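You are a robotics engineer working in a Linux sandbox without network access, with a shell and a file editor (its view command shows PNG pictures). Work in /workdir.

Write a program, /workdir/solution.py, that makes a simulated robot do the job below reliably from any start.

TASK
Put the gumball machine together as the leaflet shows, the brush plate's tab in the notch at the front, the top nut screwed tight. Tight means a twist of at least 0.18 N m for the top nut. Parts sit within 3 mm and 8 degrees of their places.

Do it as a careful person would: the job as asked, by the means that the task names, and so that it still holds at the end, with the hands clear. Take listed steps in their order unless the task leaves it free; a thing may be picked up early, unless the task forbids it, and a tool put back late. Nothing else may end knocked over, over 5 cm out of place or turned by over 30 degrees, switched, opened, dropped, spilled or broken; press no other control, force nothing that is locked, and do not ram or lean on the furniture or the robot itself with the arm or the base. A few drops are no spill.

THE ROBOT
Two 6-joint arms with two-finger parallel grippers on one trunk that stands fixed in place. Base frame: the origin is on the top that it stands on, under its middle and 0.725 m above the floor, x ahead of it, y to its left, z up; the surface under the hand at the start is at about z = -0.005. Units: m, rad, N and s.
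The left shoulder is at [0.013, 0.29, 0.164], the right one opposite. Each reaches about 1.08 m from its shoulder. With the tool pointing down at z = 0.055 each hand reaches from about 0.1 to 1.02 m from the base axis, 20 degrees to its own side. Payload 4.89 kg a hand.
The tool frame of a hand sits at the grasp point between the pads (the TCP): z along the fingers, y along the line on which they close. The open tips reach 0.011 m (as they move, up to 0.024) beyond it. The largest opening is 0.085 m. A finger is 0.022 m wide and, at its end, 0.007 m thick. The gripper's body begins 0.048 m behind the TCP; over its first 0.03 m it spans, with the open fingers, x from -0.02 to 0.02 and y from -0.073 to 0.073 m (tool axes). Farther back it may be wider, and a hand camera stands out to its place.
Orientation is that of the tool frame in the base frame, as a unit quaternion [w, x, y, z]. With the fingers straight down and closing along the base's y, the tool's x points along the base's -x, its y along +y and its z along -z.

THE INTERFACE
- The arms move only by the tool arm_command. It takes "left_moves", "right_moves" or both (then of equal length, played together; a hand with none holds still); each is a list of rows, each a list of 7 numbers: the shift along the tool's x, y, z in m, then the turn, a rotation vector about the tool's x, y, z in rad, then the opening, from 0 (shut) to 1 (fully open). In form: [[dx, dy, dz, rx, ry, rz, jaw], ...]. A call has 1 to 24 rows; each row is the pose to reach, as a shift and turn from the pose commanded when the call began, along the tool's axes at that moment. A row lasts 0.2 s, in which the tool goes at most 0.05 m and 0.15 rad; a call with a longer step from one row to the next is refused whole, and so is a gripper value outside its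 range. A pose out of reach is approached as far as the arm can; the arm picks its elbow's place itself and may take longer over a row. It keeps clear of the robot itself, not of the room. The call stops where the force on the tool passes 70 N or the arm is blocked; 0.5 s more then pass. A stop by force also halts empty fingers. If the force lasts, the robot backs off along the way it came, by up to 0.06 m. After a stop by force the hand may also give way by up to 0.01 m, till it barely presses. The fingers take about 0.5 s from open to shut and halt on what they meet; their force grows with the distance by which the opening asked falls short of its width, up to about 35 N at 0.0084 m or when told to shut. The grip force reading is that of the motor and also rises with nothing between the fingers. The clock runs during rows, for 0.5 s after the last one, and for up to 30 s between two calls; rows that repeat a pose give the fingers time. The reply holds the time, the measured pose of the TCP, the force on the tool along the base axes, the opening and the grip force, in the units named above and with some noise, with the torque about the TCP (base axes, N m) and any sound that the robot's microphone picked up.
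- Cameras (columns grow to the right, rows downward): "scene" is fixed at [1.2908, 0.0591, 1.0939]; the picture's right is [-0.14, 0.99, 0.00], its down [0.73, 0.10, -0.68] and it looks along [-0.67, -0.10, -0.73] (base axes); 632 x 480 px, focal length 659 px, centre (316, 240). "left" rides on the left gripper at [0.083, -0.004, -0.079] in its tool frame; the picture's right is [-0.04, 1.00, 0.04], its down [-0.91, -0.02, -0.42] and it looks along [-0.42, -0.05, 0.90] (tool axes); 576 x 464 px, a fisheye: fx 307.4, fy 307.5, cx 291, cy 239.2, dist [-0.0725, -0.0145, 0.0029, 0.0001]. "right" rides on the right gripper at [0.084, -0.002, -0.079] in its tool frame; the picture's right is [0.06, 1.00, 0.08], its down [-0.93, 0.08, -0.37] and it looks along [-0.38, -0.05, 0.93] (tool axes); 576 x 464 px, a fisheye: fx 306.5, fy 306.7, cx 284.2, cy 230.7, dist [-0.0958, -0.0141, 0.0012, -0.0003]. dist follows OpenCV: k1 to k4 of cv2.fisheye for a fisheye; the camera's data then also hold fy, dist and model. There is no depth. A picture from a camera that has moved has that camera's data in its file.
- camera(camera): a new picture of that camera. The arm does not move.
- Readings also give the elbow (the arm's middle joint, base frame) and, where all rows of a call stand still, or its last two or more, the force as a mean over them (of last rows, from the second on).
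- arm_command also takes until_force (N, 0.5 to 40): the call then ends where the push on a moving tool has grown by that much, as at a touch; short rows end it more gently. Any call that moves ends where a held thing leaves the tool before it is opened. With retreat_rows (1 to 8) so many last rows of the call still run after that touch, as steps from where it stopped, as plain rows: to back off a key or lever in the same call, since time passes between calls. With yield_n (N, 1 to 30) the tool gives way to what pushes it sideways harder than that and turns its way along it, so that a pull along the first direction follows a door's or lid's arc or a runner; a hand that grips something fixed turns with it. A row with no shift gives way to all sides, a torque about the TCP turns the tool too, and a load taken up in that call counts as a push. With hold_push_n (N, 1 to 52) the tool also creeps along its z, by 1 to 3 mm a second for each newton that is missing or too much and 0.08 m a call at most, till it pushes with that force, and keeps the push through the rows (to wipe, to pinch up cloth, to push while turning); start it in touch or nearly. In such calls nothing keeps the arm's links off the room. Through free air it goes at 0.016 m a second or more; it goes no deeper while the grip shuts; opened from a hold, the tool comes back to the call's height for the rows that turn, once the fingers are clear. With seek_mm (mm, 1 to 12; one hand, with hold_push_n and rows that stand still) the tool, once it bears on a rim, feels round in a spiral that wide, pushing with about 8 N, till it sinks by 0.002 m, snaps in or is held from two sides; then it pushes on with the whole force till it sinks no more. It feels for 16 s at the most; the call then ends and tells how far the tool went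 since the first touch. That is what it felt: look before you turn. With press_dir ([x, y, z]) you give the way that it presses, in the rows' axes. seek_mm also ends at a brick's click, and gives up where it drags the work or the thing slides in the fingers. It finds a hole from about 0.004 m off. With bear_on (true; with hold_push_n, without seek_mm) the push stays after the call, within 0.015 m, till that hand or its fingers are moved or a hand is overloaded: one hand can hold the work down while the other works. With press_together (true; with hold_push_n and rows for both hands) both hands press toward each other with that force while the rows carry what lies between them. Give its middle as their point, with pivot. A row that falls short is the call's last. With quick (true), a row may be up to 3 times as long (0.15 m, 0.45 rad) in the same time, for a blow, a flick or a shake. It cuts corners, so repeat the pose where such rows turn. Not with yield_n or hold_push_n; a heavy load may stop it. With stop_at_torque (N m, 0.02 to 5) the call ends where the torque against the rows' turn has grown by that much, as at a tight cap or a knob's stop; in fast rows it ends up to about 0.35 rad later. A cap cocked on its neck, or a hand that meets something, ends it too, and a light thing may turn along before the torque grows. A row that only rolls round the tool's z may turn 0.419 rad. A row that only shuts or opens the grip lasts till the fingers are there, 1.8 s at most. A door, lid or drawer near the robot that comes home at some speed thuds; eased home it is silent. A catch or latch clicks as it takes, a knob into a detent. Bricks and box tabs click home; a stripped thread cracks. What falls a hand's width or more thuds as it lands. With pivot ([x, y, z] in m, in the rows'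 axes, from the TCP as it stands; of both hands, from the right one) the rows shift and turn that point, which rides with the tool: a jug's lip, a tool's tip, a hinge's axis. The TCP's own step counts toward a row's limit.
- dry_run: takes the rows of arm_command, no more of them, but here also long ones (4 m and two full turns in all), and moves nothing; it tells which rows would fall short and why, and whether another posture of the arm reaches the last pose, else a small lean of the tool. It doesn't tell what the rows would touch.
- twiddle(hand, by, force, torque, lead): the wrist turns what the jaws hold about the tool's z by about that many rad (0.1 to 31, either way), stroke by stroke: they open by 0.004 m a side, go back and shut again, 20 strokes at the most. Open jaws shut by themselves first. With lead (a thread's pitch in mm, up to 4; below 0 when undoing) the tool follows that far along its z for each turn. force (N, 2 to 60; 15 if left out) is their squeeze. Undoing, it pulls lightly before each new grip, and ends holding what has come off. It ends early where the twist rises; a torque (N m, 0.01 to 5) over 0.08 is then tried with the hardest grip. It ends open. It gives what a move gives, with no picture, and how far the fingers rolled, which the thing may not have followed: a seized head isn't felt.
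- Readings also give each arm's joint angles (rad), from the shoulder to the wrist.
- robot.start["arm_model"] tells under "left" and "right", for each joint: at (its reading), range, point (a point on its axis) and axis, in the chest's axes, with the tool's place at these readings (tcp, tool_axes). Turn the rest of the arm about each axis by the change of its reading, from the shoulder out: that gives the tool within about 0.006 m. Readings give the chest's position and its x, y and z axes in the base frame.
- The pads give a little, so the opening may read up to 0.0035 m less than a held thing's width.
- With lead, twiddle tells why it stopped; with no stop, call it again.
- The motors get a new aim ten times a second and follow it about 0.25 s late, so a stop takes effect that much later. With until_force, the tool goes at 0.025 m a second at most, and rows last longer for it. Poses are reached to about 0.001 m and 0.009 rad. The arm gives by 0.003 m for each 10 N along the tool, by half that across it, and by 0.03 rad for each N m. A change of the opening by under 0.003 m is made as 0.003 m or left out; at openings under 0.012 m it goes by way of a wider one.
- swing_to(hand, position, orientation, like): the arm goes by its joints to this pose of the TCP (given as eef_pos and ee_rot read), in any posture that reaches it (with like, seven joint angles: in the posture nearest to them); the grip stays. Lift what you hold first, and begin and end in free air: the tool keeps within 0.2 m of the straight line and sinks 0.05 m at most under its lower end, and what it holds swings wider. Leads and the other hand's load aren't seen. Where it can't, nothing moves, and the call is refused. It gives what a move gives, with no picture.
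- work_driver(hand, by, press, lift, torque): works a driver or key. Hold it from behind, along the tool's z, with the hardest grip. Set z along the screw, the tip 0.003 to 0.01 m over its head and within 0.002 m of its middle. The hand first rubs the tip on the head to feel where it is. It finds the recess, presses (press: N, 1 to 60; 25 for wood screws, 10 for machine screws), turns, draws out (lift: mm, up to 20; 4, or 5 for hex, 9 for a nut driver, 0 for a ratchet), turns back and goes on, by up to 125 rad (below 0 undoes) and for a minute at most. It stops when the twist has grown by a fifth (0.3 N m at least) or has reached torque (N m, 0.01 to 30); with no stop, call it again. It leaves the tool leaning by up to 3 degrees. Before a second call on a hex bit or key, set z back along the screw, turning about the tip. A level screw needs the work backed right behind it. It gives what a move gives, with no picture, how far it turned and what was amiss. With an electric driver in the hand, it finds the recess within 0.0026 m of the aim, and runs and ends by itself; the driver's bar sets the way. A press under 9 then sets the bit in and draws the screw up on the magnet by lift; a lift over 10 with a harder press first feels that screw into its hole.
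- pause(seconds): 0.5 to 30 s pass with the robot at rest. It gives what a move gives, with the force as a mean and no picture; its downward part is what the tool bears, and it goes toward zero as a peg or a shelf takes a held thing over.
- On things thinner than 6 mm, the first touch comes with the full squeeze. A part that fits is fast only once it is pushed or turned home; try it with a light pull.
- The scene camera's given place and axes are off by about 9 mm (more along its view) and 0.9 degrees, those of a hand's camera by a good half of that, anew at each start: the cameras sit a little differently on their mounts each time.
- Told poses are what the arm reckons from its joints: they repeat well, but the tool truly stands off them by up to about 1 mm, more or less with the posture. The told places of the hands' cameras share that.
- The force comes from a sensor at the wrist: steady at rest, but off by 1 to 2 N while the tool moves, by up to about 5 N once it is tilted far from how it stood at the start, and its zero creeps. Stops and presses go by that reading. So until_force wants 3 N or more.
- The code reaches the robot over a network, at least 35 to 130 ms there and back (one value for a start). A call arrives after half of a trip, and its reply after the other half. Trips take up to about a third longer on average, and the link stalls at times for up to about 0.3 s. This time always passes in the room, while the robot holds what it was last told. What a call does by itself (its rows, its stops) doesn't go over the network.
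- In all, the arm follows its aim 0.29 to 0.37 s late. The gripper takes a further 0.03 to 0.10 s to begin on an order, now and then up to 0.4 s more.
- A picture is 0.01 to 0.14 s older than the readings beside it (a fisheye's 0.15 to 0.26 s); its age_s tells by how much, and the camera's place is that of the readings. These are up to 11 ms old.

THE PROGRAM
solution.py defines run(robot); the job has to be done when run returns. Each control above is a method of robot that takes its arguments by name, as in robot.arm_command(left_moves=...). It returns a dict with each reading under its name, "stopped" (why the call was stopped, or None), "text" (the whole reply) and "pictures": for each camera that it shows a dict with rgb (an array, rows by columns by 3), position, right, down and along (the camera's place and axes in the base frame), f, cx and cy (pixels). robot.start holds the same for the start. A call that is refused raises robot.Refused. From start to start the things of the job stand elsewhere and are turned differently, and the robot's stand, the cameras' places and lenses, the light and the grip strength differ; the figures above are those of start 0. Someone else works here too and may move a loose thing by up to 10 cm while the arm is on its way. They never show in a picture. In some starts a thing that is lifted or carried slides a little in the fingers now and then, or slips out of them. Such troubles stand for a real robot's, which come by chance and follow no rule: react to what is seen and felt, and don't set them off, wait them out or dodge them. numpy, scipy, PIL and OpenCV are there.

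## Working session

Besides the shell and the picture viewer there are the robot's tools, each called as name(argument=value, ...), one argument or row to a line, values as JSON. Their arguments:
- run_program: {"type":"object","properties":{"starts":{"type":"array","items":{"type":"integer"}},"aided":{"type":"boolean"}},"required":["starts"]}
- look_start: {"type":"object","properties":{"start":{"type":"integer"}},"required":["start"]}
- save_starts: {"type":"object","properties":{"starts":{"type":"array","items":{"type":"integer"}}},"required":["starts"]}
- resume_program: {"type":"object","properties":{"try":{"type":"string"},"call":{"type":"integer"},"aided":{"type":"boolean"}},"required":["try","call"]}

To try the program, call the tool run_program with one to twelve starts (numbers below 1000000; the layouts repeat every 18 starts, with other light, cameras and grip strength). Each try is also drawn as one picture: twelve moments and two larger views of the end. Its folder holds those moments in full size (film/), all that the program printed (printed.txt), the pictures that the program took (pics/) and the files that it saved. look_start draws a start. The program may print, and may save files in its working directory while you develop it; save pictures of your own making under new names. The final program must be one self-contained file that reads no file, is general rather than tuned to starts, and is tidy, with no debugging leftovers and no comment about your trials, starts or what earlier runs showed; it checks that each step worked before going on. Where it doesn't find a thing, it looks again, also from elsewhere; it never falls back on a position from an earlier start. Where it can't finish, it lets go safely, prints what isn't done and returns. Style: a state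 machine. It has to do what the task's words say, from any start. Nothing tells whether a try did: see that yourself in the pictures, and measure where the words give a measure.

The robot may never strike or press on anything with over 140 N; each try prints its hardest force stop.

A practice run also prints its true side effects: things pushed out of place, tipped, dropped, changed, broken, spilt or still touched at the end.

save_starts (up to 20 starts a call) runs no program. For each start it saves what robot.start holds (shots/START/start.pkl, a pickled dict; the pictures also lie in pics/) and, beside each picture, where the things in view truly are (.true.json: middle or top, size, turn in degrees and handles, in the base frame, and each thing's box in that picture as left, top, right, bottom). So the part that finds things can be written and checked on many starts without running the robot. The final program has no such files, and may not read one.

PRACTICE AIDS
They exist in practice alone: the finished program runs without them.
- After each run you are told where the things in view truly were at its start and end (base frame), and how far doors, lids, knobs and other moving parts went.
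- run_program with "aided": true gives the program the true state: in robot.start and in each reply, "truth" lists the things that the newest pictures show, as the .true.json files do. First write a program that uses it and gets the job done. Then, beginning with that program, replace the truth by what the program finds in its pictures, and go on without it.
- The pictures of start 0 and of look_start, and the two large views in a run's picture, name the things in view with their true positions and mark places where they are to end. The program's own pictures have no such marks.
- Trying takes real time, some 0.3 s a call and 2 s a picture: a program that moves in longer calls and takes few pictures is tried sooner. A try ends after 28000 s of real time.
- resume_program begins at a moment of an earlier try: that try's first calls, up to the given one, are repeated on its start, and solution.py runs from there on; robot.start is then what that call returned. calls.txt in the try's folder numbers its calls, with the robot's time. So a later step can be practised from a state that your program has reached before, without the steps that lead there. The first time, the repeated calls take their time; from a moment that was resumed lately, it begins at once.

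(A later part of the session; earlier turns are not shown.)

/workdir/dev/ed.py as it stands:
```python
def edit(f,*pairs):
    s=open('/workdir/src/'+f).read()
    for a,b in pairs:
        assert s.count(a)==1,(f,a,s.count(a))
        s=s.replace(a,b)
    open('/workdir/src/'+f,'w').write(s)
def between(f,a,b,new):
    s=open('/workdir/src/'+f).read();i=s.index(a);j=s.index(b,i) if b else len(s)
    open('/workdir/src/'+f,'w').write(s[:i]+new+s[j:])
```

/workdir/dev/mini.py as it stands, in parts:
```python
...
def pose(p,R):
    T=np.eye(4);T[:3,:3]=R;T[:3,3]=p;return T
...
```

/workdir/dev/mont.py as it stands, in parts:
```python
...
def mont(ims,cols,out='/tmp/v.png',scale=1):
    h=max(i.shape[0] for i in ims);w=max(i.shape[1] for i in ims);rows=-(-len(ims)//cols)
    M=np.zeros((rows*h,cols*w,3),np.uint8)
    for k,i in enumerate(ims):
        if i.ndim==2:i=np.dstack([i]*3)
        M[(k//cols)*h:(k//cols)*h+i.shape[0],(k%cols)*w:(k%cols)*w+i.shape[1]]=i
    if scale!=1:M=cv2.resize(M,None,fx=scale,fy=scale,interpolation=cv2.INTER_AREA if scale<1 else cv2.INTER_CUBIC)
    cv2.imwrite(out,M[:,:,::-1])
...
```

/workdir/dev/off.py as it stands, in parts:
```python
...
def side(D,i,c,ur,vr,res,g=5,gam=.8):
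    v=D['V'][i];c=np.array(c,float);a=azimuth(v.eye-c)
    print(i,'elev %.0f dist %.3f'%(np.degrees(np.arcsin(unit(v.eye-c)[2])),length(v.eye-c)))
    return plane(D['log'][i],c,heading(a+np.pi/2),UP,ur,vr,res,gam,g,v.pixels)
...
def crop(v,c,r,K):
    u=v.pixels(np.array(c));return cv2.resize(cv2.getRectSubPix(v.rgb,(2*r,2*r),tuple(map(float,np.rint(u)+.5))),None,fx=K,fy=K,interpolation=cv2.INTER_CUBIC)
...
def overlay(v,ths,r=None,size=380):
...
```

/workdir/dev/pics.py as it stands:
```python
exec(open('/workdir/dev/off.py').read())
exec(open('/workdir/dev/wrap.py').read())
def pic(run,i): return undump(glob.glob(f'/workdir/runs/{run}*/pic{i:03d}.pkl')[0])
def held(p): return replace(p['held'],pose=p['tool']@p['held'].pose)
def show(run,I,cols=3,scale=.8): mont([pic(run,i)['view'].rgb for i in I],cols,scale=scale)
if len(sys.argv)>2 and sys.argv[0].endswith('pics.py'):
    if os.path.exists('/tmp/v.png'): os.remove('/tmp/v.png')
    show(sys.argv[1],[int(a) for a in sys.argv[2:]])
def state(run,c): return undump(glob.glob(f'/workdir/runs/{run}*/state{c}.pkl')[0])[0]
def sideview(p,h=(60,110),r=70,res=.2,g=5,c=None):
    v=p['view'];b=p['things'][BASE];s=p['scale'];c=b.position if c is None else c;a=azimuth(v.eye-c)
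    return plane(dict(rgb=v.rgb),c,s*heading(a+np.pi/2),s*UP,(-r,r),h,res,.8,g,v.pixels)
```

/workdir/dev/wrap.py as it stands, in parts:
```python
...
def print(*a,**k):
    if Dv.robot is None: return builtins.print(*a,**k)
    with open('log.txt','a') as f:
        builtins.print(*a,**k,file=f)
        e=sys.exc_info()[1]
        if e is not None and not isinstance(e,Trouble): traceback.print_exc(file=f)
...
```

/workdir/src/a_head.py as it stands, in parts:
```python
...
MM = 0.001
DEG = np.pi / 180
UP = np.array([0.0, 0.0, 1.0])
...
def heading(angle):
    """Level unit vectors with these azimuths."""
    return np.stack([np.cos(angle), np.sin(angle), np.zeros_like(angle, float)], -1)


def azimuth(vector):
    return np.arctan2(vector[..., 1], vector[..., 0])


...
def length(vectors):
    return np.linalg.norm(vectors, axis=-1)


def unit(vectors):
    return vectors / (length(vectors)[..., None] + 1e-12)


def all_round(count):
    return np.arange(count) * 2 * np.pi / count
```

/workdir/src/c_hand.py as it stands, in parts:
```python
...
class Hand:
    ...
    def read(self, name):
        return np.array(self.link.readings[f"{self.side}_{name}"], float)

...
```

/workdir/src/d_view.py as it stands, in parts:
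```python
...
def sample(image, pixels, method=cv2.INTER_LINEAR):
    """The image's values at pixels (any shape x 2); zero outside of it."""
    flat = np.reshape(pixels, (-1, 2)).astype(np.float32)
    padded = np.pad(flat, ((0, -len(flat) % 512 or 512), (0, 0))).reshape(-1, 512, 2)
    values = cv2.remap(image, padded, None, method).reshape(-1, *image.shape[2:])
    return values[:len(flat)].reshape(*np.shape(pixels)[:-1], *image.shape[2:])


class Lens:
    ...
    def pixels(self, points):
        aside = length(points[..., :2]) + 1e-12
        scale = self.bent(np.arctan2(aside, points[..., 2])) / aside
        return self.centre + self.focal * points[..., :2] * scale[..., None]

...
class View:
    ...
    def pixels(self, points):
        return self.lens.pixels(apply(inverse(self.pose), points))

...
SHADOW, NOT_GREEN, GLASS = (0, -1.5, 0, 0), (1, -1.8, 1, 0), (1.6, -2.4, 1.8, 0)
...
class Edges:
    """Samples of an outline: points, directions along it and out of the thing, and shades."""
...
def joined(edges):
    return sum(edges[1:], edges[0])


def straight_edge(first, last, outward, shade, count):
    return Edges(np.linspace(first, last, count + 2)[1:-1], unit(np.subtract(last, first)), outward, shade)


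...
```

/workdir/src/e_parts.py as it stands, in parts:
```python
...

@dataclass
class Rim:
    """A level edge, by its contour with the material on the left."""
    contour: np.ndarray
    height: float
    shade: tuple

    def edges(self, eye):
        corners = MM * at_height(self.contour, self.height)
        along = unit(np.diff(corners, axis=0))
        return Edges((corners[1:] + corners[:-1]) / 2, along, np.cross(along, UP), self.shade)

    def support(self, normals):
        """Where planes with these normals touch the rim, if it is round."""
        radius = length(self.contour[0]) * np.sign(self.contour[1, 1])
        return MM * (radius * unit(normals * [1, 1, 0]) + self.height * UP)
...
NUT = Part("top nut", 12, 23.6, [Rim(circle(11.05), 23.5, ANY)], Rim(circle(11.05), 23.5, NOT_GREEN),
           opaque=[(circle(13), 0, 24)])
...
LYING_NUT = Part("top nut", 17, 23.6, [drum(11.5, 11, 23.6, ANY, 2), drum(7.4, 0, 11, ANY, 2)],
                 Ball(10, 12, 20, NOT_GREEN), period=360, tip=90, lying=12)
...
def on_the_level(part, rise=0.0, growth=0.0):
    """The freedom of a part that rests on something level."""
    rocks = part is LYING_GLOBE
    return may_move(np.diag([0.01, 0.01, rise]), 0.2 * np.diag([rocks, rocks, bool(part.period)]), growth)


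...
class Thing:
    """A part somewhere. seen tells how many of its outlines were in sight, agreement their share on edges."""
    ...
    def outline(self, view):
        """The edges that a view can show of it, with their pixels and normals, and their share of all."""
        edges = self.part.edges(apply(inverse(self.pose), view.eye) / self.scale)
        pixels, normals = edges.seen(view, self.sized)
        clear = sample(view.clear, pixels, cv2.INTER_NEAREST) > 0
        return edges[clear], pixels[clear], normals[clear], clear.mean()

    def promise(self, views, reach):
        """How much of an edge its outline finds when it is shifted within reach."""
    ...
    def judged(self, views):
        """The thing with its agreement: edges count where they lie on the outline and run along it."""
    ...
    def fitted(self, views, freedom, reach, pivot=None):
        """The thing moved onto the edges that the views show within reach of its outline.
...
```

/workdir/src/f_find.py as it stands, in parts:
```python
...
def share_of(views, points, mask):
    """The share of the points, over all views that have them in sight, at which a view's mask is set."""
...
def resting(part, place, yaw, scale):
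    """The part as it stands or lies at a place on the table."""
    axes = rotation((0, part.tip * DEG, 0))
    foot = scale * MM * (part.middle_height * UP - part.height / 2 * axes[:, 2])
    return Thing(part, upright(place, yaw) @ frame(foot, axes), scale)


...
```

run_program(
  starts=[126,128,131,137],
  aided=true,
)

```text
start 126: the program ran to its end; ended at 1032 s after 357 calls; force stops 0; side effects: none; picture: runs/042_start126/film.png
truly, at the start (base frame, m): candy wheel middle [0.52, -0.192, 0.009], turned 179.0 degrees; brush plate middle [0.373, 0.004, 0.003], turned 74.0 degrees; rod sleeve middle [0.24, -0.238, 0.036], turned -81.0 degrees; gasket middle [0.639, -0.306, -0.001], turned -49.0 degrees; globe middle [0.166, 0.175, 0.053], turned -151.0 degrees; gumball machine lid middle [0.489, -0.347, 0.011], turned -23.0 degrees; top nut middle [0.21, -0.124, 0.007], turned 105.0 degrees; leaflet middle [0.356, -0.508, 0.123], turned 146.0 degrees; gumball machine base middle [0.324, -0.137, 0.111], turned -175.0 degrees
truly, at the end (base frame, m): candy wheel middle [0.52, -0.192, 0.009], turned 179.0 degrees; brush plate middle [0.373, 0.004, 0.003], turned 74.0 degrees; rod sleeve middle [0.272, -0.251, 0.005], turned 89.0 degrees; gasket middle [0.639, -0.306, -0.001], turned -49.0 degrees; globe middle [0.166, 0.175, 0.053], turned -151.0 degrees; gumball machine lid middle [0.489, -0.347, 0.011], turned -23.0 degrees; top nut middle [0.14, -0.079, 0.007], turned -28.0 degrees; thumb nut middle [-0.186, 0.091, 0.008], turned 42.0 degrees; gumball machine base middle [0.324, -0.137, 0.111], turned -175.0 degrees; thumb nut middle [-0.223, 0.131, 0.008], turned 89.0 degrees

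start 128: the program ran to its end; ended at 108 s after 44 calls; force stops 0; side effects: none; picture: runs/042_start128/film.png
truly, at the start (base frame, m): candy wheel middle [0.556, -0.26, 0.014], turned 133.0 degrees; brush plate middle [0.311, -0.02, 0.008], turned -138.0 degrees; rod sleeve middle [0.516, -0.036, 0.043], turned -104.0 degrees; gasket middle [0.782, -0.4, 0.003], turned 8.0 degrees; globe middle [0.165, 0.069, 0.062], turned -151.0 degrees; gumball machine lid middle [0.503, -0.401, 0.016], turned 33.0 degrees; top nut middle [0.267, -0.283, 0.012], turned -42.0 degrees; leaflet middle [0.361, -0.572, 0.131], turned 146.0 degrees; gumball machine base middle [0.381, -0.187, 0.124], turned 163.0 degrees
truly, at the end (base frame, m): candy wheel middle [0.556, -0.26, 0.014], turned 133.0 degrees; brush plate middle [0.311, -0.02, 0.008], turned -138.0 degrees; rod sleeve middle [0.521, -0.034, 0.044], turned -84.0 degrees; gasket middle [0.782, -0.4, 0.003], turned 8.0 degrees; globe middle [0.165, 0.069, 0.062], turned -151.0 degrees; gumball machine lid middle [0.503, -0.401, 0.016], turned 33.0 degrees; top nut middle [0.267, -0.283, 0.012], turned -42.0 degrees; gumball machine base middle [0.381, -0.187, 0.124], turned 163.0 degrees
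Traceback (most recent call last):
  File "solution.py", line 2293, in run
    try: (probe if 'probe' in globals() else Job.run)(Dv.job)
         ~~~~~~~~~~~~~~~~~~~~~~~~~~~~~~~~~~~~~~~~~~~~^^^^^^^^
  File "solution.py", line 2370, in probe
    h.move(shifted(h.pose(),rng.uniform(0.01,0.08)*UP));P=h.pose();lean=h.stance()[LEAN]
    ~~~~~~^^^^^^^^^^^^^^^^^^^^^^^^^^^^^^^^^^^^^^^^^^^^^
  File "solution.py", line 484, in move
    return self.play(poses + [goal] * rest, **options)
           ~~~~~~~~~^^^^^^^^^^^^^^^^^^^^^^^^^^^^^^^^^^
  File "solution.py", line 467, in play
    raise Trouble(f"the {self.load.part.name} slipped out of the fingers")
<run_path>.Trouble: the rod sleeve slipped out of the fingers

start 131: the program ran to its end; ended at 1128 s after 382 calls; force stops 0; side effects: none; picture: runs/042_start131/film.png
truly, at the start (base frame, m): candy wheel middle [0.668, -0.478, 0.012], turned 141.0 degrees; brush plate middle [0.293, -0.071, 0.007], turned 40.0 degrees; rod sleeve middle [0.536, 0.017, 0.038], turned 91.0 degrees; gasket middle [0.685, -0.123, 0.002], turned -39.0 degrees; globe middle [0.151, 0.11, 0.056], turned 91.0 degrees; gumball machine lid middle [0.537, -0.339, 0.014], turned 11.0 degrees; top nut middle [0.251, -0.171, 0.01], turned 138.0 degrees; leaflet middle [0.376, -0.553, 0.137], turned 146.0 degrees; gumball machine base middle [0.393, -0.158, 0.111], turned 164.0 degrees
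truly, at the end (base frame, m): candy wheel middle [0.668, -0.478, 0.012], turned 141.0 degrees; brush plate middle [0.293, -0.071, 0.007], turned 40.0 degrees; rod sleeve middle [0.327, -0.038, 0.009], turned 89.0 degrees; gasket middle [0.685, -0.123, 0.002], turned -39.0 degrees; globe middle [0.151, 0.11, 0.056], turned 91.0 degrees; gumball machine lid middle [0.537, -0.339, 0.014], turned 11.0 degrees; top nut middle [0.325, -0.106, 0.011], turned -119.0 degrees; gumball machine base middle [0.393, -0.158, 0.111], turned 164.0 degrees; thumb nut middle [-0.16, 0.113, 0.012], turned 31.0 degrees; thumb nut middle [-0.213, 0.161, 0.012], turned 86.0 degrees; leaflet middle [-0.395, 0.054, 0.137], turned 140.0 degrees; scrap tray middle [-0.017, 0.221, 0.011], turned 130.0 degrees

start 137: the program ran to its end; ended at 668 s after 256 calls; force stops 0; side effects: none; picture: runs/042_start137/film.png
truly, at the start (base frame, m): candy wheel middle [0.785, -0.389, 0.013], turned 82.0 degrees; brush plate middle [0.716, -0.132, 0.007], turned 140.0 degrees; rod sleeve middle [0.678, -0.449, 0.041], turned -48.0 degrees; gasket middle [0.583, -0.579, 0.002], turned -88.0 degrees; globe middle [0.623, 0.093, 0.06], turned 6.0 degrees; gumball machine lid middle [0.539, -0.447, 0.015], turned 3.0 degrees; top nut middle [0.619, -0.14, 0.011], turned 78.0 degrees; gumball machine base middle [0.598, -0.25, 0.121], turned 89.0 degrees; thumb nut middle [0.502, 0.285, 0.012], turned 11.0 degrees; scrap tray middle [0.679, 0.296, 0.011], turned 81.0 degrees; thumb nut middle [0.493, 0.355, 0.012], turned 18.0 degrees; leaflet middle [0.288, -0.438, 0.133], turned 94.0 degrees
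truly, at the end (base frame, m): candy wheel middle [0.785, -0.389, 0.013], turned 82.0 degrees; brush plate middle [0.716, -0.132, 0.007], turned 140.0 degrees; rod sleeve middle [0.749, -0.539, 0.009], turned -20.0 degrees; gasket middle [0.583, -0.579, 0.002], turned -88.0 degrees; globe middle [0.623, 0.093, 0.06], turned 6.0 degrees; gumball machine lid middle [0.539, -0.447, 0.015], turned 3.0 degrees; top nut middle [0.483, -0.031, 0.011], turned 118.0 degrees; gumball machine base middle [0.598, -0.25, 0.121], turned 89.0 degrees; leaflet middle [0.289, -0.438, 0.133], turned 94.0 degrees
```

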